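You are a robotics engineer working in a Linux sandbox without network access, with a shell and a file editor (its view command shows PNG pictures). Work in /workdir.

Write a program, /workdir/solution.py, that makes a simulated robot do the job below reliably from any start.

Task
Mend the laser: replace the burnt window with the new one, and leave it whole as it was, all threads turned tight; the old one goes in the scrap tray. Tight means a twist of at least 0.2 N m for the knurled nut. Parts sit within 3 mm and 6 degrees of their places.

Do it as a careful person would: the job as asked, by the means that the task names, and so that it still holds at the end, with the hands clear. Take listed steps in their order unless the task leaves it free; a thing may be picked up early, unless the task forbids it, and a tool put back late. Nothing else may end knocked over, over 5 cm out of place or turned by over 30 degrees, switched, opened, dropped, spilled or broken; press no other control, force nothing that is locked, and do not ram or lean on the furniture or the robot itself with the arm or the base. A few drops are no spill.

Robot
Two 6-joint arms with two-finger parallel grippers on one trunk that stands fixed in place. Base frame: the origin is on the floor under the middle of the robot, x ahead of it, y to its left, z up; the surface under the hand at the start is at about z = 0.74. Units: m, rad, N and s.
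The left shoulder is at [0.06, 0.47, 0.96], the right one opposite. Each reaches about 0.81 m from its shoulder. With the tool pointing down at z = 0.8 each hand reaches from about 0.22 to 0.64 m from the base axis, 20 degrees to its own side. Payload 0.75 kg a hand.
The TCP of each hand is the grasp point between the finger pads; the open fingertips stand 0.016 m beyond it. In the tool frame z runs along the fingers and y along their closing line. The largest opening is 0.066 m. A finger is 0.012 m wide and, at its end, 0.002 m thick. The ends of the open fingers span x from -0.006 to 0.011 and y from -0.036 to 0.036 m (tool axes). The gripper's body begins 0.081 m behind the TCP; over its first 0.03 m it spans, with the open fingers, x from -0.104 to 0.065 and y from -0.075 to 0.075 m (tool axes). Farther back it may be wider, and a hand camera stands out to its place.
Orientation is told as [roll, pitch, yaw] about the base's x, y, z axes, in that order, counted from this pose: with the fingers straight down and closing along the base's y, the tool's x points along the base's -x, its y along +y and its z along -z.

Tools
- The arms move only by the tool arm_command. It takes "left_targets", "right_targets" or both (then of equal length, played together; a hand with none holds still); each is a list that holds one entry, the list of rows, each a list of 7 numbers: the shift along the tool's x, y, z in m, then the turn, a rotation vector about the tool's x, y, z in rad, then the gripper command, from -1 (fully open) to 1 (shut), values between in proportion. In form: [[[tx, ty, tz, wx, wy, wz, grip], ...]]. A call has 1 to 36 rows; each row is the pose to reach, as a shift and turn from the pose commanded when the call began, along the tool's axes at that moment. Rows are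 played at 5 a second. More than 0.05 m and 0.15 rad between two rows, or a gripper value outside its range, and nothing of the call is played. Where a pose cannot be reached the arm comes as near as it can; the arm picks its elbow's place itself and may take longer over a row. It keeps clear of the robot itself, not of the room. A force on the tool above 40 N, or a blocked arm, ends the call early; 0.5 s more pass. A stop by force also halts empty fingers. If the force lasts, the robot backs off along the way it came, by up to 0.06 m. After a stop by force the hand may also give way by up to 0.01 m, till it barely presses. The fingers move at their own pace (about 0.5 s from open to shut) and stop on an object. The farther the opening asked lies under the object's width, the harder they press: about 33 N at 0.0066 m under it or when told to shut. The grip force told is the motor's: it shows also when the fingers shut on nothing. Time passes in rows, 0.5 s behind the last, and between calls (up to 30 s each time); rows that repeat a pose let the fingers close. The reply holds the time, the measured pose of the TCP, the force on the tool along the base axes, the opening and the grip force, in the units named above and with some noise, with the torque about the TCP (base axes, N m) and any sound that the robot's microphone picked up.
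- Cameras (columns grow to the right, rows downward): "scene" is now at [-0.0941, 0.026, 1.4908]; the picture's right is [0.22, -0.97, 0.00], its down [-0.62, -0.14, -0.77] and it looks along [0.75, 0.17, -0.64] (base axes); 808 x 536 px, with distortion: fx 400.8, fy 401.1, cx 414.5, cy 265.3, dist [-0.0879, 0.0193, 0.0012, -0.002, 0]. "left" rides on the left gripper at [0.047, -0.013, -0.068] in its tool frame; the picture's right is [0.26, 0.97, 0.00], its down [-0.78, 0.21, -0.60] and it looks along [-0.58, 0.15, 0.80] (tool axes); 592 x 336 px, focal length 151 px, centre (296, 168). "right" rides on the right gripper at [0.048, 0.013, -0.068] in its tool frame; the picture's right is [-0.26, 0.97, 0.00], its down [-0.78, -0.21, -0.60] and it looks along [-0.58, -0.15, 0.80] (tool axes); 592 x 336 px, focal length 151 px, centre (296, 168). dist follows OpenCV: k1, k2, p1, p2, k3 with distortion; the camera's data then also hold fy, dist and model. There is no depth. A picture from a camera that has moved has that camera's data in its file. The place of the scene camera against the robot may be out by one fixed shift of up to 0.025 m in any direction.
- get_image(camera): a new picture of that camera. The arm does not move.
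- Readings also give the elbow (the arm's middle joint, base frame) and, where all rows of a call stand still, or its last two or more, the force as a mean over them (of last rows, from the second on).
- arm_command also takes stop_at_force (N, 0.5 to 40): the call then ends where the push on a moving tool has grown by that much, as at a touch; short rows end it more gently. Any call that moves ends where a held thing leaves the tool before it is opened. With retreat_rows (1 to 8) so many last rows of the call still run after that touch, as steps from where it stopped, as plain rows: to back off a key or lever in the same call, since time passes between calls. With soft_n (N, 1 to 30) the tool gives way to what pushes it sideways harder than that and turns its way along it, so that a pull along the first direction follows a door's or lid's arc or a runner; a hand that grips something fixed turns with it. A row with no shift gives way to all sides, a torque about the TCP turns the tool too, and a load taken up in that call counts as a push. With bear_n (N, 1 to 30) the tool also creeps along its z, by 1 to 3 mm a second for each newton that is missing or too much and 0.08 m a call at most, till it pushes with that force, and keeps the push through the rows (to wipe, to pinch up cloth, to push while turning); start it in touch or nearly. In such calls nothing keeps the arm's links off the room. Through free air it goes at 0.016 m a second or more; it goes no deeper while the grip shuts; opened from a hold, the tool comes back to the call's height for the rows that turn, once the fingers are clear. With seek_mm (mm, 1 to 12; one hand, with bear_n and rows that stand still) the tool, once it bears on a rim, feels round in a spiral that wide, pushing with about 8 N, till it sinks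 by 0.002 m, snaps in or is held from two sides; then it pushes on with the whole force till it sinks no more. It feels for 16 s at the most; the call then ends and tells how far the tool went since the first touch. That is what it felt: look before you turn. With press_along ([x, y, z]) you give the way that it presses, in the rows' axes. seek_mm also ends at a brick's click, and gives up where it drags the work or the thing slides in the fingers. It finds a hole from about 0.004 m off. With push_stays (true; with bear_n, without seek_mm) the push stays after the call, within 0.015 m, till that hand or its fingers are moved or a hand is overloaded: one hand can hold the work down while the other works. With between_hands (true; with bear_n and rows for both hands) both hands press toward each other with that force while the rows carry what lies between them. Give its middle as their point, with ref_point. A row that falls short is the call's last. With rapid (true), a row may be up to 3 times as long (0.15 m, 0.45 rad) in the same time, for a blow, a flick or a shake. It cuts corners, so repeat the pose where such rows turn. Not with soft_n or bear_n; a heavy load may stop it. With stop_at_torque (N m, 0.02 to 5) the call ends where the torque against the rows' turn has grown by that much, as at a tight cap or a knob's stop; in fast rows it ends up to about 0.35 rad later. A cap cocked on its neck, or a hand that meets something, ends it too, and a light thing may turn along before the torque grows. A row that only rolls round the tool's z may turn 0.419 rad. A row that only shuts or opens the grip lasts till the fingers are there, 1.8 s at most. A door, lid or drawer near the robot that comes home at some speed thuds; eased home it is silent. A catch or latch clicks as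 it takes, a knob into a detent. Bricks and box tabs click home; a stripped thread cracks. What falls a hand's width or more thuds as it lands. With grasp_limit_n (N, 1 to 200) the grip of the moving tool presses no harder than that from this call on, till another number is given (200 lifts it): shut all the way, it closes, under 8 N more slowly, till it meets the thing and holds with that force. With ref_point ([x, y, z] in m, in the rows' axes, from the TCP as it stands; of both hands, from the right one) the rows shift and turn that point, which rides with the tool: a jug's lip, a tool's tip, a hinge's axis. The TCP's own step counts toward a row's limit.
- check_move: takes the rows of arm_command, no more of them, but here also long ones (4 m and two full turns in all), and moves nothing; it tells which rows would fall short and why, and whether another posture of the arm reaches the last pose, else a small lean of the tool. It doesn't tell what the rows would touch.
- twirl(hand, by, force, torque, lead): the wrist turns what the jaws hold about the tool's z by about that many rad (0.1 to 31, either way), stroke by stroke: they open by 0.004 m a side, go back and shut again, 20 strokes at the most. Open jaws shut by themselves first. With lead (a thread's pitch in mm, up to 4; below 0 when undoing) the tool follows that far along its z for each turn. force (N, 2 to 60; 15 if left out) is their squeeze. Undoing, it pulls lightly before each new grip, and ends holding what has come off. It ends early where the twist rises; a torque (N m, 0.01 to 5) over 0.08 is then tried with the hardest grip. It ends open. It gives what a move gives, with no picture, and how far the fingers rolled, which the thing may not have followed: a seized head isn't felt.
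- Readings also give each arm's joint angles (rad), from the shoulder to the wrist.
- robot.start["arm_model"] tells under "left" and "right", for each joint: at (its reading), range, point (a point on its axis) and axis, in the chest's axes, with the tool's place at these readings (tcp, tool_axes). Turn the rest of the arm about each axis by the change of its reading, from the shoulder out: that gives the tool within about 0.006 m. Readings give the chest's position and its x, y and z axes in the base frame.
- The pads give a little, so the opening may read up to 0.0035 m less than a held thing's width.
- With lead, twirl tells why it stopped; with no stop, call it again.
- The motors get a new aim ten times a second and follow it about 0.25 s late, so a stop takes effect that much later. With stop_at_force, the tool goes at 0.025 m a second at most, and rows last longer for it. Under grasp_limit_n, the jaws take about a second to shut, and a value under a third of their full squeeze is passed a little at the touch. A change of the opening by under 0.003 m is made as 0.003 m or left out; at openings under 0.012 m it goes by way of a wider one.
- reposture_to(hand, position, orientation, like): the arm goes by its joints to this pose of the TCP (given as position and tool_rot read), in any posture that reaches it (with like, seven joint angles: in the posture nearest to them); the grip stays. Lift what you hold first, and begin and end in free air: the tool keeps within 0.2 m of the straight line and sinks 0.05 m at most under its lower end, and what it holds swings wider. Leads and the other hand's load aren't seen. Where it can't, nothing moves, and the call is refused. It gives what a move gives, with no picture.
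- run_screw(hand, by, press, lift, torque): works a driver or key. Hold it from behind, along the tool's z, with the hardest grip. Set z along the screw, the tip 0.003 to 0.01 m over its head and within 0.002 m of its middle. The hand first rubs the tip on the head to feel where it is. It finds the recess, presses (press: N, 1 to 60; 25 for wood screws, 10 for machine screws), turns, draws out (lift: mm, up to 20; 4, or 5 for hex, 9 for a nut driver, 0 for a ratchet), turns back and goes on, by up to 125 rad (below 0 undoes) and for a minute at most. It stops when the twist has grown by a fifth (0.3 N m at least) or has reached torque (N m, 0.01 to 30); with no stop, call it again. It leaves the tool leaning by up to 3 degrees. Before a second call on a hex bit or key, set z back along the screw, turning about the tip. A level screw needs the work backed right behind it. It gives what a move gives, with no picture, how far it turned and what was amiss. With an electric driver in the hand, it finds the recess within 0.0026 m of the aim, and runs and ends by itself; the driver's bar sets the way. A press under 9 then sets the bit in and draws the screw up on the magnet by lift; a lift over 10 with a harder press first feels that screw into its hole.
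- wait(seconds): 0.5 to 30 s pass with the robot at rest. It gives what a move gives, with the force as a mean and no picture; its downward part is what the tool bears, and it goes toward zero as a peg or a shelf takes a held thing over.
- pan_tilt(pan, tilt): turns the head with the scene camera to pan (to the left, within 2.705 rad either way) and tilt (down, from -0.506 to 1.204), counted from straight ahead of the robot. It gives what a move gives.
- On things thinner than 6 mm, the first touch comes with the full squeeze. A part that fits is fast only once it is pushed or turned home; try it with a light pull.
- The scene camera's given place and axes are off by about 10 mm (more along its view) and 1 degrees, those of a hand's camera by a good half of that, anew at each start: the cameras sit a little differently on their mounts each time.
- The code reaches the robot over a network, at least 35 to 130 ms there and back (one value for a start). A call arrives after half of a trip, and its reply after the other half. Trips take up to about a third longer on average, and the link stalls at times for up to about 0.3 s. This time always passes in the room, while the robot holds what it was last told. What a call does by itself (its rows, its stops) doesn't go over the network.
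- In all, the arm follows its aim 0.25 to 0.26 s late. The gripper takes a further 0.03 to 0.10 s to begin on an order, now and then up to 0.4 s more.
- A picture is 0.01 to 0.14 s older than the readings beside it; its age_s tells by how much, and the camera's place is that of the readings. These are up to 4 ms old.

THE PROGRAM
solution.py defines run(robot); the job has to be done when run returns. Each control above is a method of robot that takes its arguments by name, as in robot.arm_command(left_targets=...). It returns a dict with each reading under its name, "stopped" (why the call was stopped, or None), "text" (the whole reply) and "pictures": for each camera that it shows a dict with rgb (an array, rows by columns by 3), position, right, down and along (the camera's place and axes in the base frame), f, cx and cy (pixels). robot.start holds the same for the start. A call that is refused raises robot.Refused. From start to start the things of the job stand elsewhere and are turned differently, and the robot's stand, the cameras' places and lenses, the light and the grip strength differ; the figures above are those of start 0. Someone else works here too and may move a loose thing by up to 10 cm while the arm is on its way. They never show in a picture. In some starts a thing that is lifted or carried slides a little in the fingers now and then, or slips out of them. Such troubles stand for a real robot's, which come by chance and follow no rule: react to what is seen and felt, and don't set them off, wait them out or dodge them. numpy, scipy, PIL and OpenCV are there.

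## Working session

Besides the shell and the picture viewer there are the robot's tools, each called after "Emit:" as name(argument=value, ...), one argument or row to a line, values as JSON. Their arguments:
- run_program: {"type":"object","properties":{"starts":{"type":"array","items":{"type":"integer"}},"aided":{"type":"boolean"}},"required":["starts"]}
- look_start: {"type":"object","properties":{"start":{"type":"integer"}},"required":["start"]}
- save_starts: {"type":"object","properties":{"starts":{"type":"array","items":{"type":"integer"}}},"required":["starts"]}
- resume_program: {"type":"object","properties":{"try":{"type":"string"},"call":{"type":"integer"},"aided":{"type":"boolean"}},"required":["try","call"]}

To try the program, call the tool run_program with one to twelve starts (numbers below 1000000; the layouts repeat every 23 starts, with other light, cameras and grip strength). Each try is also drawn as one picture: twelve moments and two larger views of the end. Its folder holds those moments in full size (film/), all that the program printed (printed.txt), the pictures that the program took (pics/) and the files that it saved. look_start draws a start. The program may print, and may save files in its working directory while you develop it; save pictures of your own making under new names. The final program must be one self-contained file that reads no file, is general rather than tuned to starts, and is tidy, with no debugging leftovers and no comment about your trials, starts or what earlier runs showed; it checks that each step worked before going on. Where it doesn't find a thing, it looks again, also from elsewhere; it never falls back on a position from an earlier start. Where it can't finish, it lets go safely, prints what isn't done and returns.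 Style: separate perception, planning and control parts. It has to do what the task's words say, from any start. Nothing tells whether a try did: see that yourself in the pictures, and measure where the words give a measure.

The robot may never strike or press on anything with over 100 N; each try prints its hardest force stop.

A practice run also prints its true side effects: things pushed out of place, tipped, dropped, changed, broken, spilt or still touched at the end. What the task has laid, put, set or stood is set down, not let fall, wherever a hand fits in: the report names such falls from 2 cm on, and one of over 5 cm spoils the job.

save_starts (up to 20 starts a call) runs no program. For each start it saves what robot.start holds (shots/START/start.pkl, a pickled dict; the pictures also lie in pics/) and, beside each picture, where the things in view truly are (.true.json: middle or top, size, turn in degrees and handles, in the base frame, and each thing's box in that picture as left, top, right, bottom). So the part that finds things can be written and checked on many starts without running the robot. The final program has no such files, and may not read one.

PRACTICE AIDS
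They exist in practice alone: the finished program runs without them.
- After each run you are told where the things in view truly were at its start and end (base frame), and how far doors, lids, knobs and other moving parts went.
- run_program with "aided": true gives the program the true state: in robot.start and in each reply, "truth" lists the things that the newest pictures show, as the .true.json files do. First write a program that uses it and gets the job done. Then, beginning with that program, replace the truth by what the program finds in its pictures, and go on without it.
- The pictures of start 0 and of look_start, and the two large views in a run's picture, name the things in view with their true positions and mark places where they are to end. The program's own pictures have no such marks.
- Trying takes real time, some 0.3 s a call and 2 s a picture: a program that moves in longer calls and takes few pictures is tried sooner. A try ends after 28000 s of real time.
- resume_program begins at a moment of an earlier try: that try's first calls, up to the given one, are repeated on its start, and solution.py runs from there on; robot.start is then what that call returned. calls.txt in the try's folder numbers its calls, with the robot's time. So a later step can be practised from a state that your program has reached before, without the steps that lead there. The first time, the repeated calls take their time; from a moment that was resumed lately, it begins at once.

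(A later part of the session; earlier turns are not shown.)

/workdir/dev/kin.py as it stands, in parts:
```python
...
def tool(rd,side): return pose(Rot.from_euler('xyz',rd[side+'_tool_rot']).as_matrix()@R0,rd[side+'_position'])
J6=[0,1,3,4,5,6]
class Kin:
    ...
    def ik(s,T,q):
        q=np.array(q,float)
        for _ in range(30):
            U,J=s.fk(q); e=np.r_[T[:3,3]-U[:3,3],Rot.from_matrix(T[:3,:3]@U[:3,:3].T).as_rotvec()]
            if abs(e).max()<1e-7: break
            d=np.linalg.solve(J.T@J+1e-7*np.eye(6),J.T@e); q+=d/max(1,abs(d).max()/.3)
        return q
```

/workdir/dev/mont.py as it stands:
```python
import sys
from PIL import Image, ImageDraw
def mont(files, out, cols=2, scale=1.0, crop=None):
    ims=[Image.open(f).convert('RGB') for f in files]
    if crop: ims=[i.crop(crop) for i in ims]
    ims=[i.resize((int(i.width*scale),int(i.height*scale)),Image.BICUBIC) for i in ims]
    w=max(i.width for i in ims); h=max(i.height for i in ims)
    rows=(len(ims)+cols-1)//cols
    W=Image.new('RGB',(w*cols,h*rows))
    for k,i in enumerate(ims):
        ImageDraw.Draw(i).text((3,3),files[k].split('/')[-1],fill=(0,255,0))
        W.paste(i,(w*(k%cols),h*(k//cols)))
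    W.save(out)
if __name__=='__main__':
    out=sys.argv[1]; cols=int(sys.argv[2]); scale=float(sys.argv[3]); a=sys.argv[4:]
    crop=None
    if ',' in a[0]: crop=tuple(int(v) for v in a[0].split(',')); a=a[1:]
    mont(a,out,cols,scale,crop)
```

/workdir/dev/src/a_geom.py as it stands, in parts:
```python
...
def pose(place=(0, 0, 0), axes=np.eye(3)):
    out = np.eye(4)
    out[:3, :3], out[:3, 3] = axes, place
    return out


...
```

```bash
cd /workdir; cat dev/src/c_view.py; cat dev/t1.py; cat dev/lib0.py; cat dev/exp3.py
```

```text
# ======================================================================
# Perception: fitting shapes to the edges in a picture
# ======================================================================

def camera_pose(picture):
    u, _, v = np.linalg.svd(np.array([picture["right"], picture["down"], picture["along"]]).T)
    return pose(picture["position"], u @ v)


class View:
    """One picture, the pose of its camera and the things known to block its sight."""

    def __init__(self, picture, camera, screens=()):
        self.rgb = np.asarray(picture["rgb"])
        self.camera, self.screens = camera, list(screens)
        self.focal = np.array([picture["f"], picture.get("fy", picture["f"])], float)
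        self.centre = np.array([picture["cx"], picture["cy"]]) - 0.5
        self.warp = np.array(picture.get("dist", np.zeros(5)), float)
        self.size = np.array(self.rgb.shape[1::-1])
        level = max(np.percentile(self.rgb[::4, ::4].mean(axis=2), 80), 30.0)
        self.tone = cv2.GaussianBlur(np.sqrt(self.rgb.astype(np.float32) * np.float32(0.6 / level) + 0.01), (0, 0), 0.6)
        self._ridges = None

    def pixels(self, points):
        """Where points of the camera frame show."""
        flat = points[..., :2] / np.maximum(points[..., 2:], 1e-4)
        if self.warp.any():
            k1, k2, p1, p2, k3 = self.warp
            x, y = np.clip(flat[..., 0], -3, 3), np.clip(flat[..., 1], -3, 3)
            r2 = x * x + y * y
            swell = 1 + r2 * (k1 + r2 * (k2 + r2 * k3))
            flat = np.stack([x * swell + 2 * p1 * x * y + p2 * (r2 + 2 * x * x),
                             y * swell + p1 * (r2 + 2 * y * y) + 2 * p2 * x * y], -1)
        return flat * self.focal + self.centre

    def project(self, points):
        return self.pixels(carry(inverse(self.camera), points))

    def normals(self, points, tangents):
        run = self.pixels(points + 1e-5 * tangents) - self.pixels(points)
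        run /= np.linalg.norm(run, axis=-1, keepdims=True) + 1e-15
        return np.stack([-run[..., 1], run[..., 0]], -1)

    def shows(self, points, screens=()):
        """Which points are in the picture and behind nothing."""
        eye = self.camera[:3, 3]
        local = carry(inverse(self.camera), points)
        at = self.pixels(local)
        clear = (local[:, 2] > 0.01) & (at > 3).all(axis=1) & (at < self.size - 4).all(axis=1)
        for shape, T in self.screens + list(screens):
            back = inverse(T)
            for solid in shape:
                clear[clear] = ~solid.hides(carry(back, eye), carry(back, points[clear]))
        return clear

    def marks(self, things):
        """The edge points of (shape, pose) pairs that can be seen, with their tangents."""
        points, tangents = [], []
        for shape, T in things:
            eye = carry(inverse(T), self.camera[:3, 3])
            for edge in (edge for solid in shape for edge in solid.marks(eye)):
                points.append(carry(T, edge[0]))
                tangents.append(edge[1] @ T[:3, :3].T)
        points, tangents = np.vstack(points), np.vstack(tangents)
        clear = self.shows(points, things)
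        return points[clear], tangents[clear]

    def edges_across(self, at, normals, reach, rising=False):
        """Offsets and strengths of the edges along each normal; rising keeps dark-to-light ones."""
        steps = np.arange(-reach - 0.5, reach + 0.6, 0.5)
        along = np.c_[-normals[:, 1], normals[:, 0]]
        profile = 0
        for side in (-1, 0, 1):
            grid = (at[:, None] + steps[:, None] * normals[:, None] + side * along[:, None]).astype(np.float32)
            profile = profile + cv2.remap(self.tone, grid[..., 0], grid[..., 1], cv2.INTER_LINEAR,
                                          borderMode=cv2.BORDER_REPLICATE)
        slope = (profile[:, 2:] - profile[:, :-2]) / 3
        slope = slope.mean(axis=2) if rising else np.linalg.norm(slope, axis=2)
        before, peak, after = slope[:, :-2], slope[:, 1:-1], slope[:, 2:]
        found = (peak > before) & (peak >= after) & (peak > 0.015)
        offset = steps[2:-2] + 0.25 * (before - after) / np.minimum(before - 2 * peak + after, -1e-9)
        return np.where(found, offset, 1e3), np.where(found, np.minimum(peak / 0.06, 1), 0)

    def ridges(self):
        """Blurred edge strength for eight directions of the normal."""
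        if self._ridges is None:
            dx, dy = (cv2.Sobel(self.tone, cv2.CV_32F, *order, scale=1 / 8) for order in ((1, 0), (0, 1)))
            xx, xy, yy = (dx * dx).sum(axis=2), (dx * dy).sum(axis=2), (dy * dy).sum(axis=2)
            strength = np.clip((np.sqrt(xx + yy) - 0.012) / 0.04, 0, 1)
            angle = np.arctan2(2 * xy, xx - yy) / 2
            self._ridges = np.array([cv2.GaussianBlur(strength * np.cos(angle - k * np.pi / 8) ** 16, (0, 0), 2.0)
                                     for k in range(8)])
        return self._ridges


class Fit:
    """Slides a rigid group of things until its edges lie on those of a view.

    The group turns about and shifts along the axes of pivot; doubt holds the
    standard deviations of those three turns and three shifts. Afterwards
    motion is the correction found, score the share of marks that met an edge
    and count the number of marks in sight.
    """

    NOISE_PX = 2.0

    def __init__(self, view, things, pivot, doubt, tries=4):
        self.view, self.things, self.pivot = view, things, pivot
        self.doubt = np.array(doubt, float)
        self.motion, self.score, self.count = np.eye(4), 0.0, 0
        self.spread = self.doubt
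        trials = [self._refine(start, (2.5, 1.8, 1.2)) for start in self._starts(tries)]
        trials = [trial for trial in trials if trial]
        best = trials and self._refine(max(trials, key=self._merit)[0], (1.2, 0.9, 0.8))
        if best:
            self.change, self.score, self.count, self.spread = best
            self.motion = self._motion(self.change)

    def _motion(self, change):
        return self.pivot @ pose(change[3:], turn(change[:3])) @ inverse(self.pivot)

    def _merit(self, trial):
        return trial[1] - 0.004 * ((trial[0] / self.doubt) ** 2).sum()

    def _marks(self, change):
        motion = self._motion(change)
        return self.view.marks([(shape, motion @ T) for shape, T in self.things])

    def _starts(self, tries):
        """The prior guess, and the best distinct ones of many guesses around it."""
        starts = [np.zeros(6)]
        points, tangents = self._marks(starts[0])
        if tries < 2 or len(points) < 12:
            return starts
        view, dice = self.view, np.random.default_rng(1)
        few = dice.permutation(len(points))[:160]
        to_camera = inverse(view.camera)
        normals = view.normals(carry(to_camera, points[few]), tangents[few] @ to_camera[:3, :3].T)
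        layer = np.round(np.arctan2(normals[:, 1], normals[:, 0]) * 8 / np.pi).astype(int) % 8
        local = carry(inverse(self.pivot), points[few])
        guesses = dice.normal(size=(400 * tries, 6)) * self.doubt * 1.2
        for narrowing in (0.35, 0.15, 0):
            moved = local @ turn(guesses[:, :3]).transpose(0, 2, 1) + guesses[:, None, 3:]
            at = view.pixels(carry(to_camera @ self.pivot, moved))
            cell = np.clip(np.round(at), 0, view.size - 1).astype(int)
            merit = view.ridges()[layer, cell[..., 1], cell[..., 0]].mean(axis=1)
            order = np.argsort(0.001 * ((guesses / self.doubt) ** 2).sum(axis=1) - merit)
            if narrowing:
                kept = guesses[order[:10 * tries]]
                spawn = np.repeat(kept, 20, axis=0)
                guesses = np.vstack([kept, spawn + dice.normal(size=spawn.shape) * self.doubt * narrowing])
        chosen = []
        for i in order[:40 * tries]:
            if len(chosen) < tries and all(np.linalg.norm(at[i] - at[j], axis=1).mean() > 2.5 for j in chosen):
                chosen.append(i)
        return starts + list(guesses[chosen])

    def _edges(self, at, normals, reach):
        return self.view.edges_across(at, normals, reach)

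    def _refine(self, change, widths):
        view, to_camera = self.view, inverse(self.view.camera)
        axes = to_camera[:3, :3] @ self.pivot[:3, :3]
        prior = np.diag(self.doubt ** -2.0)
        for width in widths:
            points, tangents = self._marks(change)
            if len(points) < 12:
                return None
            points = carry(to_camera, points)
            normals = view.normals(points, tangents @ to_camera[:3, :3].T)
            offset, strength = self._edges(view.pixels(points), normals, np.ceil(2.5 * width + 1))
            depth = points[:, 2:]
            pull = view.focal[0] / depth * np.c_[normals, -(normals * points[:, :2]).sum(axis=1)[:, None] / depth]
            lever = points - carry(to_camera @ self.pivot, change[3:])
            slopes = np.c_[np.cross(lever, pull) @ axes, pull @ axes]
            step = np.zeros(6)
            for _ in range(4):
                miss = offset - (slopes @ step)[:, None]
                vote = strength * np.exp(-0.5 * (miss / width) ** 2)
                total = vote.sum(axis=1)
                weighted = slopes.T * (total / (total + 0.2) / self.NOISE_PX ** 2)
                stiffness = weighted @ slopes + prior
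                mean_miss = (vote * miss).sum(axis=1) / (total + 1e-9)
                step += np.linalg.solve(stiffness, weighted @ mean_miss - prior @ (change + step))
            change = change + step
        return change, vote.max(axis=1).mean(), len(points), np.sqrt(np.diag(np.linalg.inv(stiffness)))


class FingerFit(Fit):
    """Fits the outline of the dark fingers, with the tool frame as the world."""

    NOISE_PX = 1.0

    def __init__(self, view, opening, doubt):
        self.outline = finger_marks(opening)
        super().__init__(view, [], view.camera, doubt, tries=6)

    def _marks(self, change):
        motion = self._motion(change)
        points, tangents = carry(motion, self.outline[0]), self.outline[1] @ motion[:3, :3].T
        clear = self.view.shows(points)
        return points[clear], tangents[clear]

    def _edges(self, at, normals, reach):
        return self.view.edges_across(at, normals, reach, rising=True)


import pickle,time,sys
for f in 'a_geom b_model c_view'.split(): exec(open(f'/workdir/dev/src/{f}.py').read())
from trk import draw
np.set_printoptions(precision=1,suppress=True,linewidth=200)
def tool(rd,side): return pose(rd[side+'_position'],Rotation.from_euler('xyz',rd[side+'_tool_rot']).as_matrix()@TOOL_DOWN)
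O=pose((0.443,0.01,0.74))
things=[(BODY,O),(WINDOW,shifted(O,UP*.08)),(BLOCK,shifted(O,UP*.093)),(NOZZLE,shifted(O,UP*.1078))]+[(NUT,shifted(O,(0,y,.115))) for y in(-.048,.048)]
ims=[]
for s in (0,1,2,3,7,12):
    M={}
    for k,l in enumerate(pickle.load(open(f'runs/006_start{s}/log.pkl','rb'))):
        h=l['side']; T=tool(l['read'],h); w=l['read'][h+'_width']; t=time.time()
        if l['tag']=='finger':
            if w>.04:
                v=View(l['pic'],inverse(T)@camera_pose(l['pic'])); f=FingerFit(v,w,[.006]*3+[.004,.004,.01]); m=inverse(f.motion)@v.camera
                if w>.06: M[h]=m
                print(s,h,round(f.score,2),m[:3,3]*1000,f.change[:3]/DEG,f.spread*1000,round(time.time()-t,2))
            if s in(3,7) and h=='left':
                v=View(l['pic'],M[h],[(finger_shape(w),np.eye(4))]); U=np.mgrid[4:588:2,4:332:2].reshape(2,-1).T
                c=v.shows(carry(M[h],np.c_[(U-v.centre)/v.focal,np.ones(len(U))])); im=v.rgb[...,::-1].copy(); im[U[~c,1],U[~c,0]]=(0,255,0); ims.append(im)
        elif k%8 in(4,7):
            v=View(l['pic'],T@M[h],[(finger_shape(w),T)]); f=Fit(v,things,pose(T[:3,3]),[.05]*3+[.008]*3,tries=8); Tt=inverse(f.motion)@T
            print('    ',round(f.score,2),f.count,turn_of(Tt[:3,:3]@T[:3,:3].T)/DEG,(Tt-T)[:3,3]*1000,f.spread*1000,round(time.time()-t,2))
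cv2.imwrite('pics/a.png',np.vstack([np.hstack([ims[i],ims[i+4]]) for i in range(3)]))
import numpy as np, cv2, pickle
from scipy.spatial.transform import Rotation as Rot
R0 = np.diag([-1.0, 1.0, -1.0])
def rpy2R(rpy): return Rot.from_euler('xyz', rpy).as_matrix() @ R0
def R2rpy(R): return Rot.from_matrix(R @ R0.T).as_euler('xyz')
def down(yaw, pitch=0, roll=0): return rpy2R([roll, pitch, yaw])
def rv(w): return Rot.from_rotvec(w).as_matrix()
def lean(yaw, a):
    "yaw about z, then lean about the tool's closing axis (a>0: fingers point along the camera's view)"
    return down(yaw) @ rv([0,-a,0])
SH={'left':np.array([0.06,0.47,0.96]),'right':np.array([0.06,-0.47,0.96])}
def reach(side,p,R): return np.linalg.norm(np.array(p)-0.1997*R[:,2]-SH[side])
LOG=[]
class Arm:
    def __init__(s, robot, side, cp=None, cR=None):
        s.robot, s.side = robot, side
        s.last = robot.start
        s.cp = np.array(robot.start[side+'_position']); s.cR = rpy2R(robot.start[side+'_tool_rot'])
        s.grip = -1.0
    @property
    def p(s): return np.array(s.last[s.side+'_position'])
    @property
    def R(s): return rpy2R(s.last[s.side+'_tool_rot'])
    def move(s, p, R=None, grip=None, step=0.03, rstep=0.14, hold=0, **kw):
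        p = np.array(p, float); R = s.cR if R is None else R
        if reach(s.side,p,R)>0.604:
            print('UNREACHABLE',p,reach(s.side,p,R)); return None
        if grip is not None: s.grip = grip
        d = s.cR.T @ (p - s.cp); w = Rot.from_matrix(s.cR.T @ R).as_rotvec()
        n = max(1, int(np.ceil(max(np.linalg.norm(d)/step, np.linalg.norm(w)/rstep))))
        rows = [[*(d*k/n), *(w*k/n), s.grip] for k in range(1, n+1)]
        rows += [rows[-1]]*hold
        r = s.robot.arm_command(**{s.side+'_targets': [[[float(v) for v in x] for x in rows]]}, **kw)
        s.last = r; s.cp, s.cR = p, R
        extra=[l for l in r['text'].split('\n') if not l.startswith(('time_s','left','right','chest','head'))]
        if extra: print('   TEXT',extra)
        return r
    def info(s, tag=''):
        r = s.last
        print(tag, 't', r['time_s'], 'p', s.p, 'err', np.round((s.p-s.cp)*1000,1), 'rerr', np.round(np.degrees(Rot.from_matrix(s.R@s.cR.T).as_rotvec()),2), 'F', r[s.side+'_wrist_force'], 'T', r[s.side+'_wrist_torque'], 'w', r[s.side+'_width'], 'gf', r[s.side+'_gripper_force'], 'q', r[s.side+'_joint angles'], r['stopped'])
    def snap(s, cam=None, tag=''):
        r=s.robot.get_image(camera=cam or s.side)
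        LOG.append(dict(tag=tag,side=s.side,cam=cam or s.side,pic=r['pictures'][cam or s.side],read={k:v for k,v in s.last.items() if k not in('pictures','text')},truth=r.get('truth'),cp=s.cp,cR=s.cR))
        pickle.dump(LOG,open('log.pkl','wb'))
        return r
def run(robot):
    L, Rr = Arm(robot,'left'), Arm(robot,'right')
    Rr.move([0.30,-0.36,1.05], down(0))
    h=np.pi/2; rec=[]
    def go(p,R=None,**k):
        r=L.move(p,R,**k)
        if r: rec.append((L.cp,L.cR,{a:b for a,b in r.items() if a not in('pictures','truth')}))
    rng=np.random.default_rng(0)
    go([0.33,0.0,0.95],down(-h))
    c=np.array([0.33,-0.03,0.87]); go(c)
    for k in range(4): go(c,hold=4)
    rad=np.array([.27,-.5,0])/np.hypot(.27,.5); tan=np.array([-rad[1],rad[0],0]); z=np.array([0,0,1.])
    for d,st,n in ((z,.004,7),(rad,.002,6),(tan,.002,6)):
        for k in list(range(1,n+1))+list(range(n-1,-n//2,-1))+list(range(-n//2+2,1)): go(c+d*st*k)
    for k in range(40):
        go(c+rng.uniform(-1,1,3)*[.015,.015,.02]-rad*(0.1 if k>=20 else 0),down(-h)@rv(rng.uniform(-.05,.05,3)),hold=k%2*2)
    pickle.dump(rec,open('rec.pkl','wb'))
    print(robot.check_move(left_targets=[[[0,0,0,0,0,0,-1]]])['text'])
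    print(robot.check_move(left_targets=[[[-.3,0,0,0,0,0,-1]]])['text'])
    r=robot.reposture_to(hand='left',position=[0.33,0.0,0.9],orientation=[0,0,-1.5]); print(r['text'][:330])
```

View /workdir/start0/pics/000_scene.png

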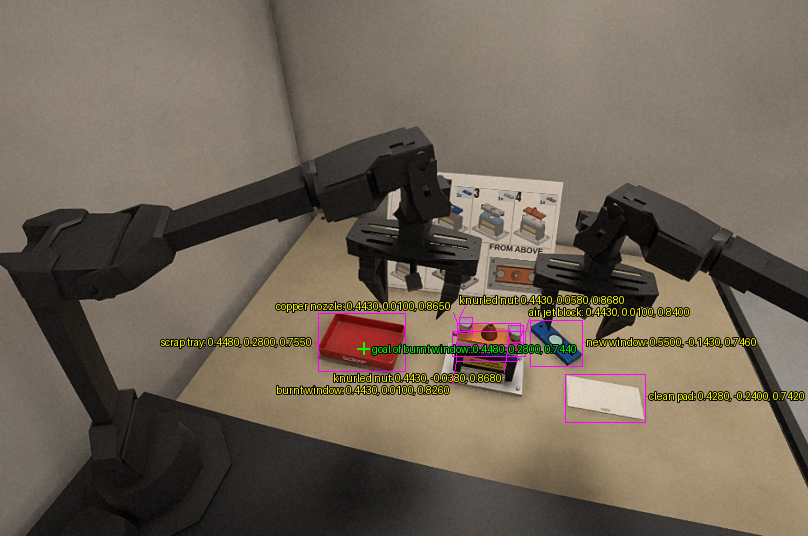

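```bash
cd /workdir; cat dev/kin.py; cat dev/trk.py | head -80; ls runs/006_start0 runs/006_start0/pics; cat shots/0/pics/*scene*.true.json | head -100; cat dev/exp2.py
```

```text
import sys; sys.path.insert(0,'/workdir/dev')
from trk import *
import pickle
R0=np.diag([-1.,1,-1])
def tool(rd,side): return pose(Rot.from_euler('xyz',rd[side+'_tool_rot']).as_matrix()@R0,rd[side+'_position'])
J6=[0,1,3,4,5,6]
class Kin:
    def __init__(s,start,side):
        m=start['arm_model'][side]; c=np.array(start['chest position'])
        s.q0=np.array(m['at'])[J6]; s.P=np.array(m['point'])[J6]+c; A=np.array(m['axis'])[J6]; s.A=A/np.linalg.norm(A,axis=1)[:,None]
        U,_,V=np.linalg.svd(np.array(m['tool_axes']).T); s.T0=pose(U@V,np.array(m['tcp'])+c)
    def fk(s,q):
        T=np.eye(4); A=[];P=[]
        for a,p,d in zip(s.A,s.P,q-s.q0):
            A.append(T[:3,:3]@a); P.append(app(T,p)); R=rv(a*d); T=T@pose(R,p-R@p)
        T=T@s.T0; A=np.array(A)
        return T,np.vstack([np.cross(A,T[:3,3]-np.array(P)).T,A.T])
    def ik(s,T,q):
        q=np.array(q,float)
        for _ in range(30):
            U,J=s.fk(q); e=np.r_[T[:3,3]-U[:3,3],Rot.from_matrix(T[:3,:3]@U[:3,:3].T).as_rotvec()]
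            if abs(e).max()<1e-7: break
            d=np.linalg.solve(J.T@J+1e-7*np.eye(6),J.T@e); q+=d/max(1,abs(d).max()/.3)
        return q
import numpy as np, cv2
from scipy.spatial.transform import Rotation as Rot
def rv(w): return Rot.from_rotvec(w).as_matrix()
def pose(R=np.eye(3), p=(0,0,0)):
    T=np.eye(4); T[:3,:3]=R; T[:3,3]=p; return T
def inv(T): return pose(T[:3,:3].T, -T[:3,:3].T@T[:3,3])
def app(T,P): return np.asarray(P)@T[:3,:3].T+T[:3,3]
def campose(pic):
    A=np.array([pic['right'],pic['down'],pic['along']]).T
    U,_,V=np.linalg.svd(A); return pose(U@V,pic['position'])
def seg(a,b,n):
    a,b=np.array(a,float),np.array(b,float); t=(np.arange(n)+.5)/n
    return a+t[:,None]*(b-a), np.tile((b-a)/np.linalg.norm(b-a),(n,1))
def ring(c,r,n):
    a=(np.arange(n)+.5)*2*np.pi/n
    return np.array(c)+r*np.c_[np.cos(a),np.sin(a),0*a], np.c_[-np.sin(a),np.cos(a),0*a]
class Box:
    def __init__(s,lo,hi,n=(14,30,10)): s.lo,s.hi,s.n=np.array(lo,float),np.array(hi,float),n
    def edges(s,eye):
        out=[]
        for k in range(3):
            i,j=(k+1)%3,(k+2)%3
            for a in (s.lo,s.hi):
                for b in (s.lo,s.hi):
                    p,q=np.zeros(3),np.zeros(3); p[i]=q[i]=a[i]; p[j]=q[j]=b[j]; p[k],q[k]=s.lo[k],s.hi[k]
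                    out.append(seg(p,q,s.n[k]))
        return out
    def hides(s,eye,P,e=3e-4):
        d=P-eye; d=np.where(abs(d)<1e-9,1e-9,d)
        a,b=(s.lo+e-eye)/d,(s.hi-e-eye)/d
        t0,t1=np.minimum(a,b).max(1),np.maximum(a,b).min(1)
        return (t0<t1)&(t0<1)&(t1>0)
class Cone:
    def __init__(s,x,y,z0,z1,r0,r1,n=(28,6)): s.c,s.z0,s.z1,s.r0,s.r1,s.n=np.array([x,y]),z0,z1,r0,r1,n
    def edges(s,eye):
        out=[ring((*s.c,s.z0),s.r0,s.n[0]),ring((*s.c,s.z1),s.r1,s.n[0])]
        v=eye[:2]-s.c; k=(s.r1-s.r0)/(s.z1-s.z0); c=(s.r0+k*(eye[2]-s.z0))/np.linalg.norm(v)
        for sg in (-1,1):
            a=np.arctan2(v[1],v[0])+sg*np.arccos(np.clip(c,-1,1)); u=np.array([np.cos(a),np.sin(a)])
            P,T=seg((*(s.c+s.r0*u),s.z0),(*(s.c+s.r1*u),s.z1),s.n[1])
            if abs(c)>=1: P[:]=(*s.c,(s.z0+s.z1)/2)
            out.append((P,T))
        return out
    def hides(s,eye,P,e=3e-4):
        d=P-eye; dz=np.where(abs(d[:,2])<1e-9,1e-9,d[:,2])
        a,b=(s.z0+e-eye[2])/dz,(s.z1-e-eye[2])/dz
        t0,t1=np.clip(np.minimum(a,b),0,1),np.clip(np.maximum(a,b),0,1)
        k=(s.r1-s.r0)/(s.z1-s.z0); ra=s.r0-e+k*(eye[2]-s.z0); rb=k*dz; v=eye[:2]-s.c
        A=(d[:,:2]**2).sum(1)-rb**2; B=d[:,:2]@v-ra*rb; C=v@v-ra**2
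        tm=np.clip(-B/np.where(A>1e-12,A,1e-12),t0,t1)
        g=lambda t:A*t*t+2*B*t+C
        return (t1>t0)&(np.minimum(np.minimum(g(t0),g(t1)),g(tm))<0)
class Lines:
    def __init__(s,*parts): s.parts=list(parts)
    def edges(s,eye): return s.parts
    def hides(s,eye,P): return np.zeros(len(P),bool)
def samples(shape,eye):
    E=[e for s in shape for e in s.edges(eye)]
    return np.vstack([e[0] for e in E]),np.vstack([e[1] for e in E])
def hidden(shape,eye,P):
    h=np.zeros(len(P),bool)
    for s in shape: h|=s.hides(eye,P)
    return h
F=150.8; CC=np.array([295.5,167.5])
def proj(Pc): return Pc[:,:2]/np.maximum(Pc[:,2:],1e-4)*F+CC
def normals(Pc,Tc):
    t=proj(Pc+1e-5*Tc)-proj(Pc); t/=np.linalg.norm(t,axis=1)[:,None]+1e-15
    return np.c_[-t[:,1],t[:,0]]
def prep(rgb): return cv2.GaussianBlur(np.sqrt(rgb.astype(np.float32)/255+0.01),(0,0),0.6)
def profile(img,u,n,S):
    s=np.arange(-S-.5,S+.51,.5); t=np.c_[-n[:,1],n[:,0]]; acc=0
    for k in (-1,0,1):
        m=(u[:,None]+s[None,:,None]*n[:,None]+k*t[:,None]).astype(np.float32)
        acc=acc+cv2.remap(img,m[...,0],m[...,1],cv2.INTER_LINEAR,borderMode=cv2.BORDER_REPLICATE)
    return s[1:-1],(acc[:,2:]-acc[:,:-2])/3
def cands(img,u,n,S,thr=0.015):
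    s,g=profile(img,u,n,S); g=np.linalg.norm(g,axis=2)
    a,b,c=g[:,:-2],g[:,1:-1],g[:,2:]
    pk=(b>a)&(b>=c)&(b>thr)
    off=s[1:-1]+0.25*(a-c)/np.minimum(a-2*b+c,-1e-9)
runs/006_start0:
calls.txt
film
film.png
log.pkl
pics
printed.txt
solution.py

runs/006_start0/pics:
000_left.json
000_left.png
000_right.json
000_right.png
000_scene.json
000_scene.png
006_left.json
006_left.png
008_left.json
008_left.png
010_left.json
010_left.png
013_left.json
013_left.png
017_left.json
017_left.png
019_left.json
019_left.png
022_left.json
022_left.png
024_left.json
024_left.png
029_right.json
029_right.png
032_right.json
032_right.png
034_right.json
034_right.png
036_right.json
036_right.png
040_right.json
040_right.png
042_right.json
042_right.png
045_right.json
045_right.png
047_right.json
047_right.png
{"time_s": 0.0, "things": [{"name": "new window", "centre": [0.55, -0.143, 0.746], "size": [0.12, 0.044, 0.013], "yaw": 44.0, "tilt": 0, "foot_top_z": [0.74, 0.753], "box": [530, 320, 582, 366]}, {"name": "air jet block", "centre": [0.443, 0.01, 0.84], "size": [0.142, 0.044, 0.014], "yaw": -90.0, "tilt": 0, "foot_top_z": [0.833, 0.847], "box": [452, 331, 525, 356]}, {"name": "copper nozzle", "centre": [0.443, 0.01, 0.865], "size": [0.12, 0.044, 0.036], "yaw": -90.0, "tilt": 0, "foot_top_z": [0.847, 0.883], "box": [457, 323, 520, 352]}, {"name": "knurled nut", "centre": [0.443, 0.058, 0.868], "size": [0.026, 0.026, 0.026], "yaw": -90.0, "tilt": 0, "foot_top_z": [0.855, 0.881], "box": [459, 317, 472, 333]}, {"name": "knurled nut", "centre": [0.443, -0.038, 0.868], "size": [0.026, 0.026, 0.026], "yaw": -90.0, "tilt": 0, "foot_top_z": [0.855, 0.881], "box": [508, 325, 523, 342]}, {"name": "burnt window", "centre": [0.443, 0.01, 0.826], "size": [0.12, 0.044, 0.013], "yaw": -90.0, "tilt":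 0, "foot_top_z": [0.82, 0.833], "box": [456, 344, 517, 361]}, {"name": "scrap tray", "top": [0.448, 0.28, 0.744], "size": [0.16, 0.1], "yaw": -90.0}, {"name": "clean pad", "centre": [0.428, -0.24, 0.742], "size": [0.15, 0.074, 0.004], "yaw": -90.0, "tilt": 0, "foot_top_z": [0.74, 0.744], "box": [565, 374, 645, 422]}, {"name": "scrap tray", "centre": [0.448, 0.28, 0.755], "size": [0.17, 0.11, 0.03], "yaw": -90.0, "tilt": 0, "foot_top_z": [0.74, 0.77], "box": [318, 313, 405, 371]}]}def run(robot):
    L, Rr = Arm(robot,'left'), Arm(robot,'right')
    c=np.array([t['centre'] for t in robot.start['truth'] if t['name']=='copper nozzle'][0]); c[2]=0
    h=np.pi/2
    for A,sg in ((L,1),(Rr,-1)):
        A.move([0.30,sg*0.30,1.0], down(0))
    for A,sg in ((L,1),(Rr,-1)):
        A.move([0.32,sg*0.25,0.86], down(0,0.25),hold=1)
        for g in (-1,-0.3,0.3,0.9):
            A.move(A.cp,grip=g,hold=3); A.info('open'); A.snap(tag='finger')
        A.move([0.32,sg*0.25,0.94], down(0),grip=-1)
        for p,R in [([-.04,sg*0.06,0.93],down(0)),([0,sg*0.07,0.93],down(-sg*h)),([0,sg*0.07,0.91],down(-sg*2.3)),([0,sg*0.03,0.92],lean(-sg*h,0.3))]:
            if A.move(c+p,R,hold=1): A.info(A.side); A.snap(tag='laser')
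        A.move([0.30,sg*0.30,1.0], down(0))
```

```bash
cd /workdir; python3 dev/mont.py pics/a.png 2 1.5 runs/006_start0/pics/006_left.png runs/006_start0/pics/017_left.png runs/006_start0/pics/019_left.png runs/006_start0/pics/022_left.png runs/006_start0/pics/024_left.png runs/006_start0/pics/042_right.png; cat runs/006_start0/calls.txt | head -20; python3 - <<'E'
import pickle
s=pickle.load(open('shots/0/start.pkl','rb'))
print(s.keys()); print(s['arm_model'])
E
```

```text
1 2.0 s arm_command
2 4.0 s arm_command
3 6.0 s arm_command
4 7.5 s arm_command
5 7.6 s get_image
6 9.2 s arm_command
7 9.3 s get_image
8 11.0 s arm_command
9 11.1 s get_image
10 12.5 s arm_command
11 12.7 s get_image
12 14.0 s arm_command
13 16.2 s arm_command
14 16.3 s get_image
15 19.6 s arm_command
16 19.7 s get_image
17 21.7 s arm_command
18 21.9 s get_image
19 23.9 s arm_command
20 24.0 s get_image
dict_keys(['stopped', 'text', 'time_s', 'left_position', 'left_tool_rot', 'left_wrist_force', 'left_wrist_torque', 'left_width', 'left_gripper_force', 'left_joint angles', 'left_elbow', 'right_position', 'right_tool_rot', 'right_wrist_force', 'right_wrist_torque', 'right_width', 'right_gripper_force', 'right_joint angles', 'right_elbow', 'chest position', 'chest axes', 'head pan, tilt', 'pictures', 'arm_model'])
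{'left': {'at': [1.04388, 0.19059, 0.0, 1.20567, 0.0007, 1.75667, 1.04057], 'range': [[-3.05433, 3.05433], [-1.81514, 1.22173], [0.0, 0.0], [0.03491, 3.10669], [-3.05433, 3.05433], [-1.8326, 2.19911], [-3.05433, 3.05433]], 'point': [[0.06, 0.47, -0.048], [0.06, 0.47, 0.0], [0.06, 0.47, 0.0], [0.118, 0.3703, 0.2833], [0.217, 0.2001, 0.318], [0.2665, 0.115, 0.3354], [0.2659, 0.116, 0.2307]], 'axis': [[0.0, 0.0, -1.0], [0.8644, 0.5028, 0.0], [0.0, 0.0, 0.0], [0.8644, 0.5028, 0.0], [-0.4952, 0.8512, -0.1738], [0.8645, 0.5027, -0.0007], [0.0063, -0.0094, 0.9999]], 'slides': [False, False, False, False, False, False, False], 'tcp': [0.2653, 0.1169, 0.1357], 'tool_axes': [[-1.0, 0.0026, 0.0055], [0.0027, 1.0, 0.0094], [-0.0055, 0.0094, -0.9999]]}, 'right': {'at': [0.91595, 0.33999, 0.0, 1.19817, -0.00087, 1.61373, 0.91525], 'range': [[-3.05433, 3.05433], [-1.81514, 1.22173], [0.0, 0.0], [0.03491, 3.10669], [-3.05433, 3.05433], [-1.8326, 2.19911], [-3.05433, 3.05433]], 'point': [[0.06, -0.47, -0.0481], [0.06, -0.47, 0.0], [0.06, -0.47, 0.0], [0.1551, -0.3461, 0.263], [0.2769, -0.1876, 0.2695], [0.3378, -0.1083, 0.2728], [0.3372, -0.1092, 0.168]], 'axis': [[0.0, 0.0, 1.0], [-0.7931, 0.6091, 0.0], [0.0, 0.0, 0.0], [-0.7931, 0.6091, 0.0], [0.6088, 0.7927, 0.0327], [-0.7931, 0.6091, -0.0008], [-0.0056, -0.0086, -0.9999]], 'slides': [False, False, False, False, False, False, False], 'tcp': [0.3367, -0.11, 0.073], 'tool_axes': [[-1.0, 0.0003, 0.0048], [0.0002, 1.0, -0.0086], [-0.0048, -0.0086, -1.0]]}}
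```

View /workdir/pics/a.png

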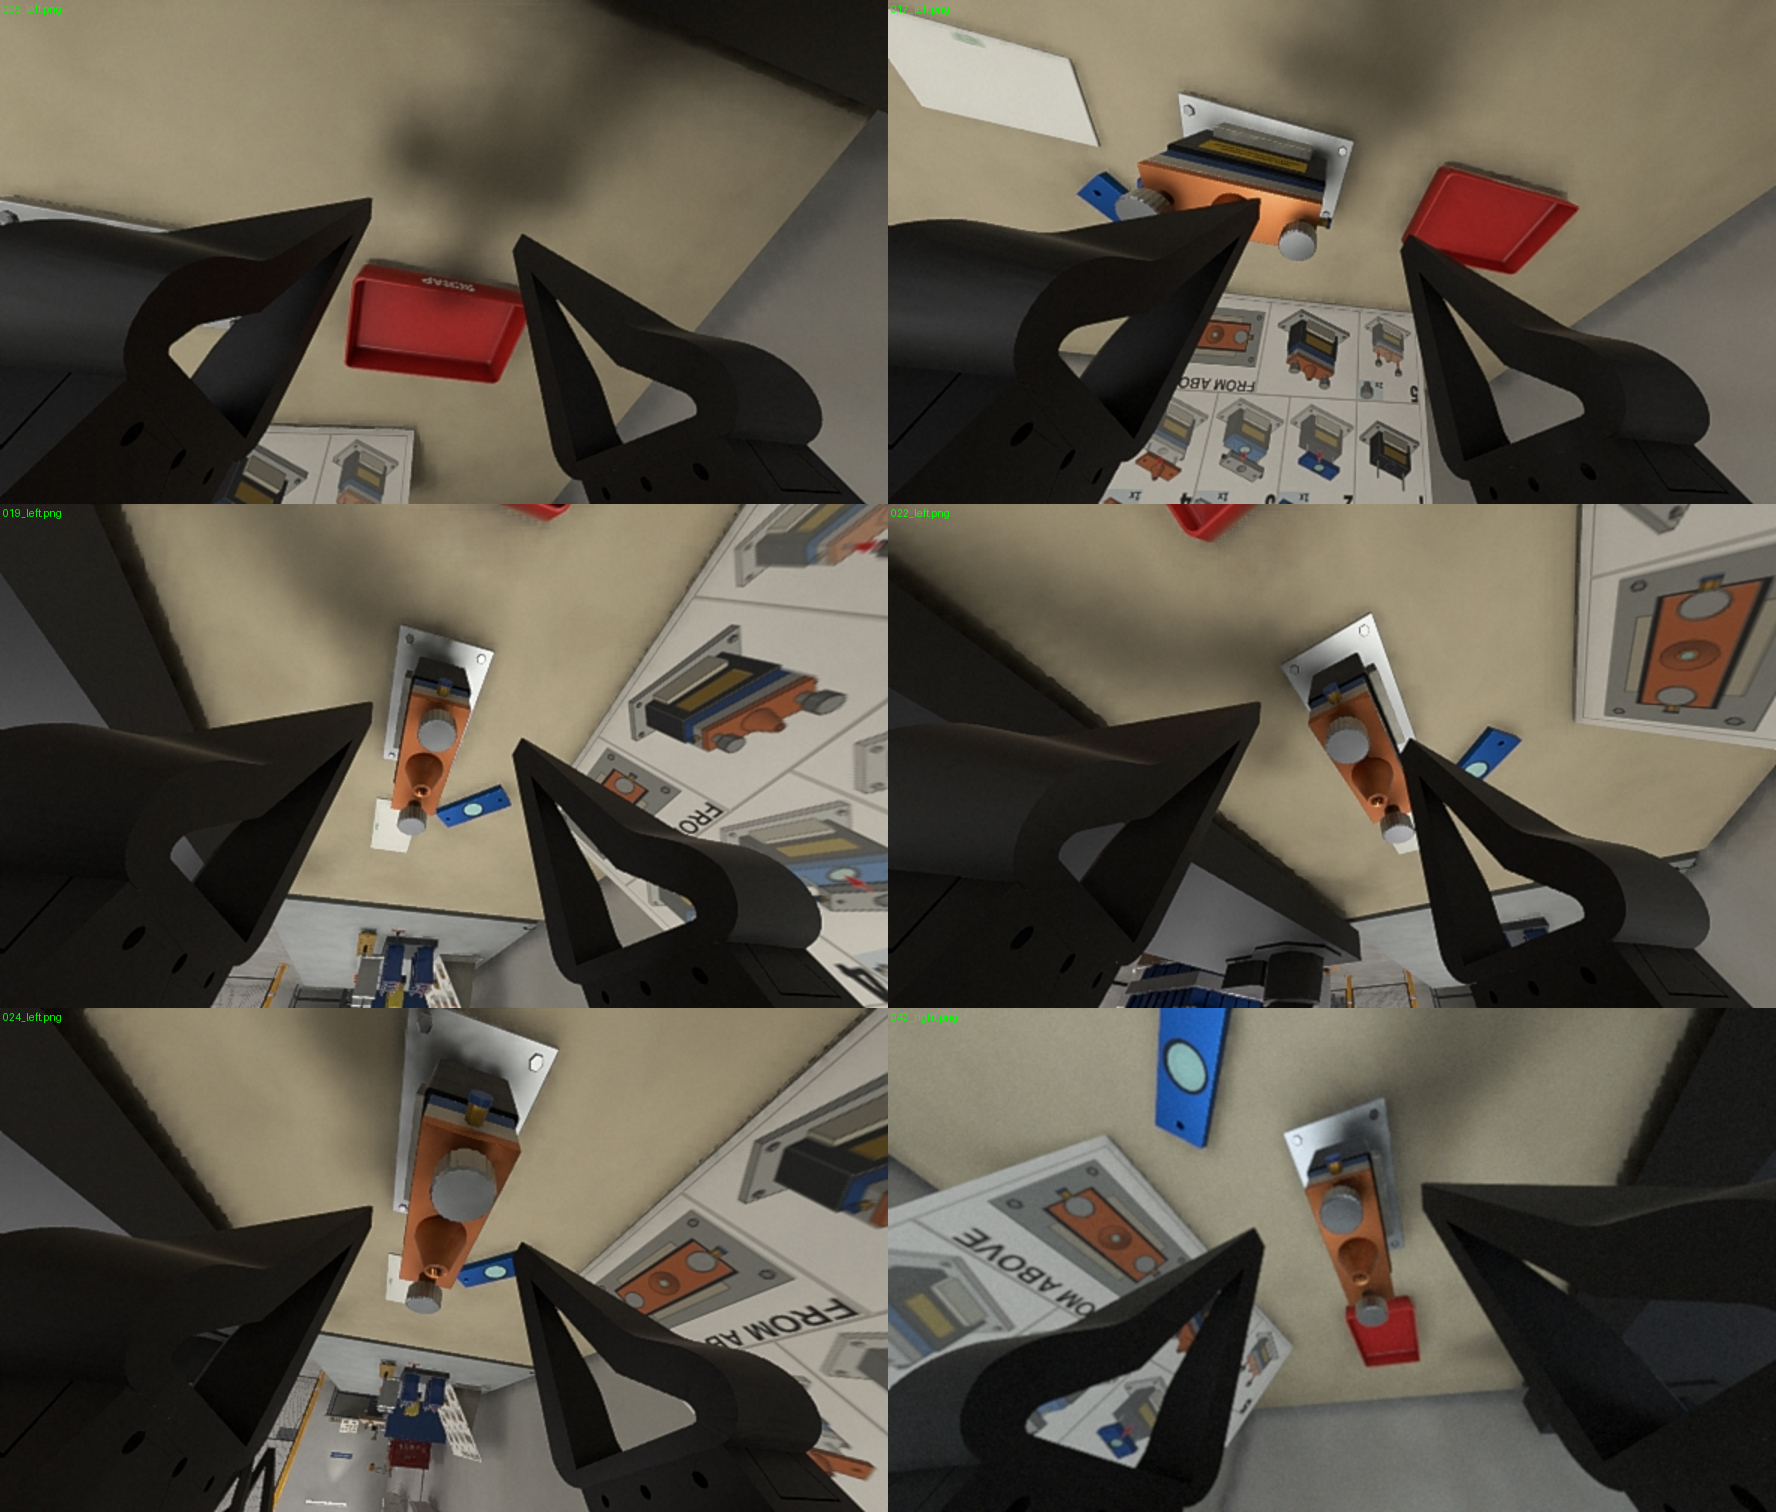

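```bash
cd /workdir; cat > dev/fr2.py <<'E'
import sys; sys.path.insert(0,'/workdir/dev')
from kin import *
np.set_printoptions(precision=1,suppress=True,linewidth=200)
for s in (0,7):
    st=pickle.load(open(f'shots/{s}/start.pkl','rb')); K=Kin(st,'left')
    rec=pickle.load(open(f'runs/007_start{s}/rec.pkl','rb'))
    Q=[];O=[]
    for cp,cR,r in rec:
        q=np.array(r['left_joint angles'])[J6]; T=tool(r,'left')
        qr=K.ik(T,q); qc=K.ik(pose(cR,cp),qr); Q.append(qr); O.append(qc-qr)
    Q=np.array(Q)*1000;O=np.array(O)*1000; D=np.diff(Q,axis=0); O=O[1:]
    print('start',s)
    for j in range(6):
        out=''
        for lo,hi in((-1e3,-20),(-20,-5),(-5,-1.5),(1.5,5),(5,20),(20,1e3)):
            m=(D[:,j]>lo)&(D[:,j]<=hi)
            out+=f' | n{m.sum():2d} {O[m,j].mean() if m.any() else 0:6.1f}±{O[m,j].std() if m.any() else 0:4.1f}'
        print(j,out)
    if s==0:
        for k in range(5,45): print(k,D[k],O[k])
E
python3 dev/fr2.py
```

```text
start 0
0  | n 6   -4.4± 1.7 | n13   -1.9± 1.0 | n 7   -2.3± 0.7 | n 7    3.2± 1.0 | n 6    1.0± 1.1 | n 9    2.4± 2.3
1  | n10  -37.0± 5.4 | n 5  -41.9± 6.7 | n 7  -16.2±15.7 | n14   -2.7± 8.6 | n 6   -4.8± 7.8 | n14    9.2± 5.6
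2  | n24   -0.1±10.3 | n13    2.2± 5.3 | n 6   10.2± 7.2 | n 2    8.8± 1.2 | n15   15.7± 7.1 | n22   14.5±10.1
3  | n12   -3.6± 3.0 | n 7   -0.6± 1.9 | n 0    0.0± 0.0 | n 4    0.4± 1.4 | n 5    1.6± 1.0 | n12    4.5± 2.4
4  | n18   -7.7± 5.1 | n20  -11.8± 5.2 | n 6  -10.6± 5.3 | n 6   -4.9± 4.8 | n20   -5.9± 3.9 | n14   -0.1± 4.6
5  | n16   -6.0± 2.8 | n 8   -4.6± 1.8 | n 6   -4.9± 2.9 | n 6    0.8± 0.7 | n 4   -1.4± 1.4 | n11    4.5± 4.4
5 [ 0.4  0.6 -4.9 -1.4  6.9  0.5] [-0.7 -2.3  2.8  3.2 -2.1 -4.8]
6 [-0.2  1.8 -6.8  0.7 12.1 -0.3] [-0.5 -6.4  0.4  2.5 -2.9 -4.5]
7 [ 0.1 -1.1 -8.2  0.   9.3  0.1] [-0.6 -7.2 -1.   2.5 -0.7 -4.6]
8 [ -0.2   0.6 -13.9   0.8  16.   -0.3] [-0.4 -9.6  2.8  1.7 -4.8 -4.3]
9 [ 1.1 -2.8 -0.6 -1.3  3.9  1.2] [-1.4 -8.3 -7.1  3.   3.3 -5.4]
10 [ -0.4  -0.2 -23.    1.   19.2  -1.6] [-1.  -9.2  4.8  2.  -3.6 -3.9]
11 [  0.4   0.4 -14.7   0.   14.3   0.4] [ -1.4 -10.5   7.9   2.   -5.4  -4.3]
12 [ 0.4  3.  -4.1 -0.8 -1.6  1.4] [ -1.8 -12.6  23.6   2.8 -16.3  -5.7]
13 [-0.3  1.4  8.4 -0.  -9.8 -0.3] [ -1.5 -12.8  26.3   2.8 -18.8  -5.4]
14 [  0.5  -0.8  18.2   0.  -17.4   0.5] [ -2.  -10.5  18.7   2.8 -13.5  -5.9]
15 [ -0.2  -0.7  16.1  -0.  -15.3  -0.1] [-1.8 -8.1 12.7  2.8 -9.9 -5.8]
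16 [  0.2  -2.1   6.7  -0.7 -11.7   0.3] [-2.  -4.  15.6  3.5 -9.8 -6.1]
17 [ -0.6   0.7  10.1   0.9 -12.5  -0.6] [-1.5 -2.4 14.7  2.6 -8.6 -5.5]
18 [  0.4   2.2   9.2  -0.  -11.4   0.4] [-1.8 -2.2 14.2  2.6 -8.4 -5.9]
19 [-0.5 -0.9  6.7  0.5 -9.  -0.5] [ -1.4   1.4  15.8   2.1 -10.4  -5.4]
20 [ 0.3  3.4  0.8 -0.8 -7.   0.5] [ -1.7   0.9  22.8   2.9 -14.2  -5.8]
21 [-0.2  2.   7.6  1.8 -8.6 -0.4] [ -1.5   2.   22.8   1.1 -16.2  -5.4]
22 [ 0.1  0.6 -0.8 -0.1  4.7 -0.9] [ -1.5  -1.7  16.    1.2 -10.3  -4.5]
23 [-0.3 -2.8  5.4 -0.2  4.1  0.7] [-1.3 -1.8  2.8  1.4 -3.6 -5.2]
24 [  0.2   3.7 -12.8  -1.1  15.3   0.3] [-1.5 -8.2  7.3  2.5 -8.  -5.5]
25 [  0.1   2.8 -27.1   0.7  14.5  -0.1] [ -1.5   0.7  12.    1.8 -11.8  -5.5]
26 [ -0.8  12.4 -21.4   0.9   7.2  -0.8] [-0.8  0.5 10.   0.8 -7.9 -4.6]
27 [  0.3  17.2 -32.4  -0.9  16.9   0.3] [ -1.1  -4.   18.1   1.8 -13.1  -5. ]
28 [ -0.2  12.7 -25.9   0.9  11.4  -0.3] [ -0.9  -3.5  18.4   0.8 -12.2  -4.7]
29 [ -0.1  10.1 -17.8   0.    7.7  -0.1] [-0.8  0.3  9.4  0.8 -7.  -4.6]
30 [  0.3  15.5 -28.9  -0.9  15.2   0.3] [-1.1 -0.5  9.9  1.8 -8.5 -5. ]
31 [-0.4  2.7  6.5  1.2 -2.9 -0.4] [ -0.7 -17.8  31.8   0.6 -19.3  -4.6]
32 [  0.3  -0.9  24.2  -0.3 -12.1   0.4] [ -1.1 -30.8  34.4   0.9 -20.1  -5. ]
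33 [ -0.3  -1.2  26.6  -0.8 -13.3  -0.1] [ -0.8 -42.9  33.3   1.7 -19.   -4.9]
34 [  0.2  -3.3  26.2  -0.8 -10.8   0.4] [ -1.  -52.2  31.4   2.4 -19.9  -5.3]
35 [ -0.4 -14.7  27.5   0.9 -14.6  -0.4] [ -0.6 -49.6  27.2   1.5 -16.4  -4.9]
36 [  0.1 -15.9  31.4   0.  -15.5   0.1] [ -0.7 -45.5  18.3   1.5 -11.6  -5. ]
37 [ -0.2 -12.8  22.3  -0.   -9.5  -0.2] [ -0.5 -44.1  17.6   1.5 -12.4  -4.8]
38 [  0.2 -14.9  31.    0.  -16.1   0.2] [ -0.7 -40.2   7.5   1.5  -6.2  -5. ]
39 [ 0.   1.4 -6.7  0.   5.3  0. ] [ -0.7 -30.6  -6.7   1.5  -1.6  -5. ]
40 [ -0.3  -1.9 -21.6   0.4   7.9  -0.5] [ -0.4 -17.3  -6.7   1.1   0.8  -4.5]
41 [-0.5 -1.2 -0.8  0.1 -0.2 -0.5] [ -3.5 -16.1  -5.9   1.    1.   -7.5]
42 [-3.9  0.2 -7.2 -0.9  4.2 -3.8] [ -3.1 -16.3   1.2   1.9  -3.1  -7.2]
43 [-5.7  0.3 -1.3  1.7  1.9 -5.9] [ -0.9 -16.5   2.2   0.3  -4.9  -4.8]
44 [-2.1  0.5 -7.4 -1.3  5.   0. ] [ -2.3 -16.9   9.3   1.5  -9.9  -8.3]
start 7
0  | n 6   -4.8± 2.2 | n12   -4.3± 1.8 | n 9   -3.8± 1.8 | n10    1.3± 2.0 | n 6    3.3± 2.8 | n 7    2.0± 1.6
1  | n11  -35.1± 9.5 | n 4  -42.9± 1.6 | n 6   -9.3±15.8 | n11   -8.4±17.0 | n10    6.7± 3.3 | n13    4.5±10.3
2  | n21   -4.0±15.0 | n12   -4.7± 7.1 | n 7    6.5± 5.5 | n10    2.9± 9.2 | n13    8.4± 7.2 | n20   14.0±10.6
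3  | n13    0.4± 3.2 | n 5    1.2± 1.1 | n 6    5.3± 1.3 | n 3    4.1± 0.7 | n 5    6.2± 1.7 | n12    6.6± 1.6
4  | n19   -6.4± 5.4 | n19   -6.6± 3.8 | n 8   -2.8± 3.7 | n 5   -3.5± 3.7 | n19    2.0± 4.4 | n14   -0.3± 9.6
5  | n17   -8.8± 2.9 | n 7   -2.9± 2.1 | n 8   -3.5± 2.3 | n 7    1.7± 3.3 | n 5    3.2± 0.6 | n11    1.5± 4.4
```

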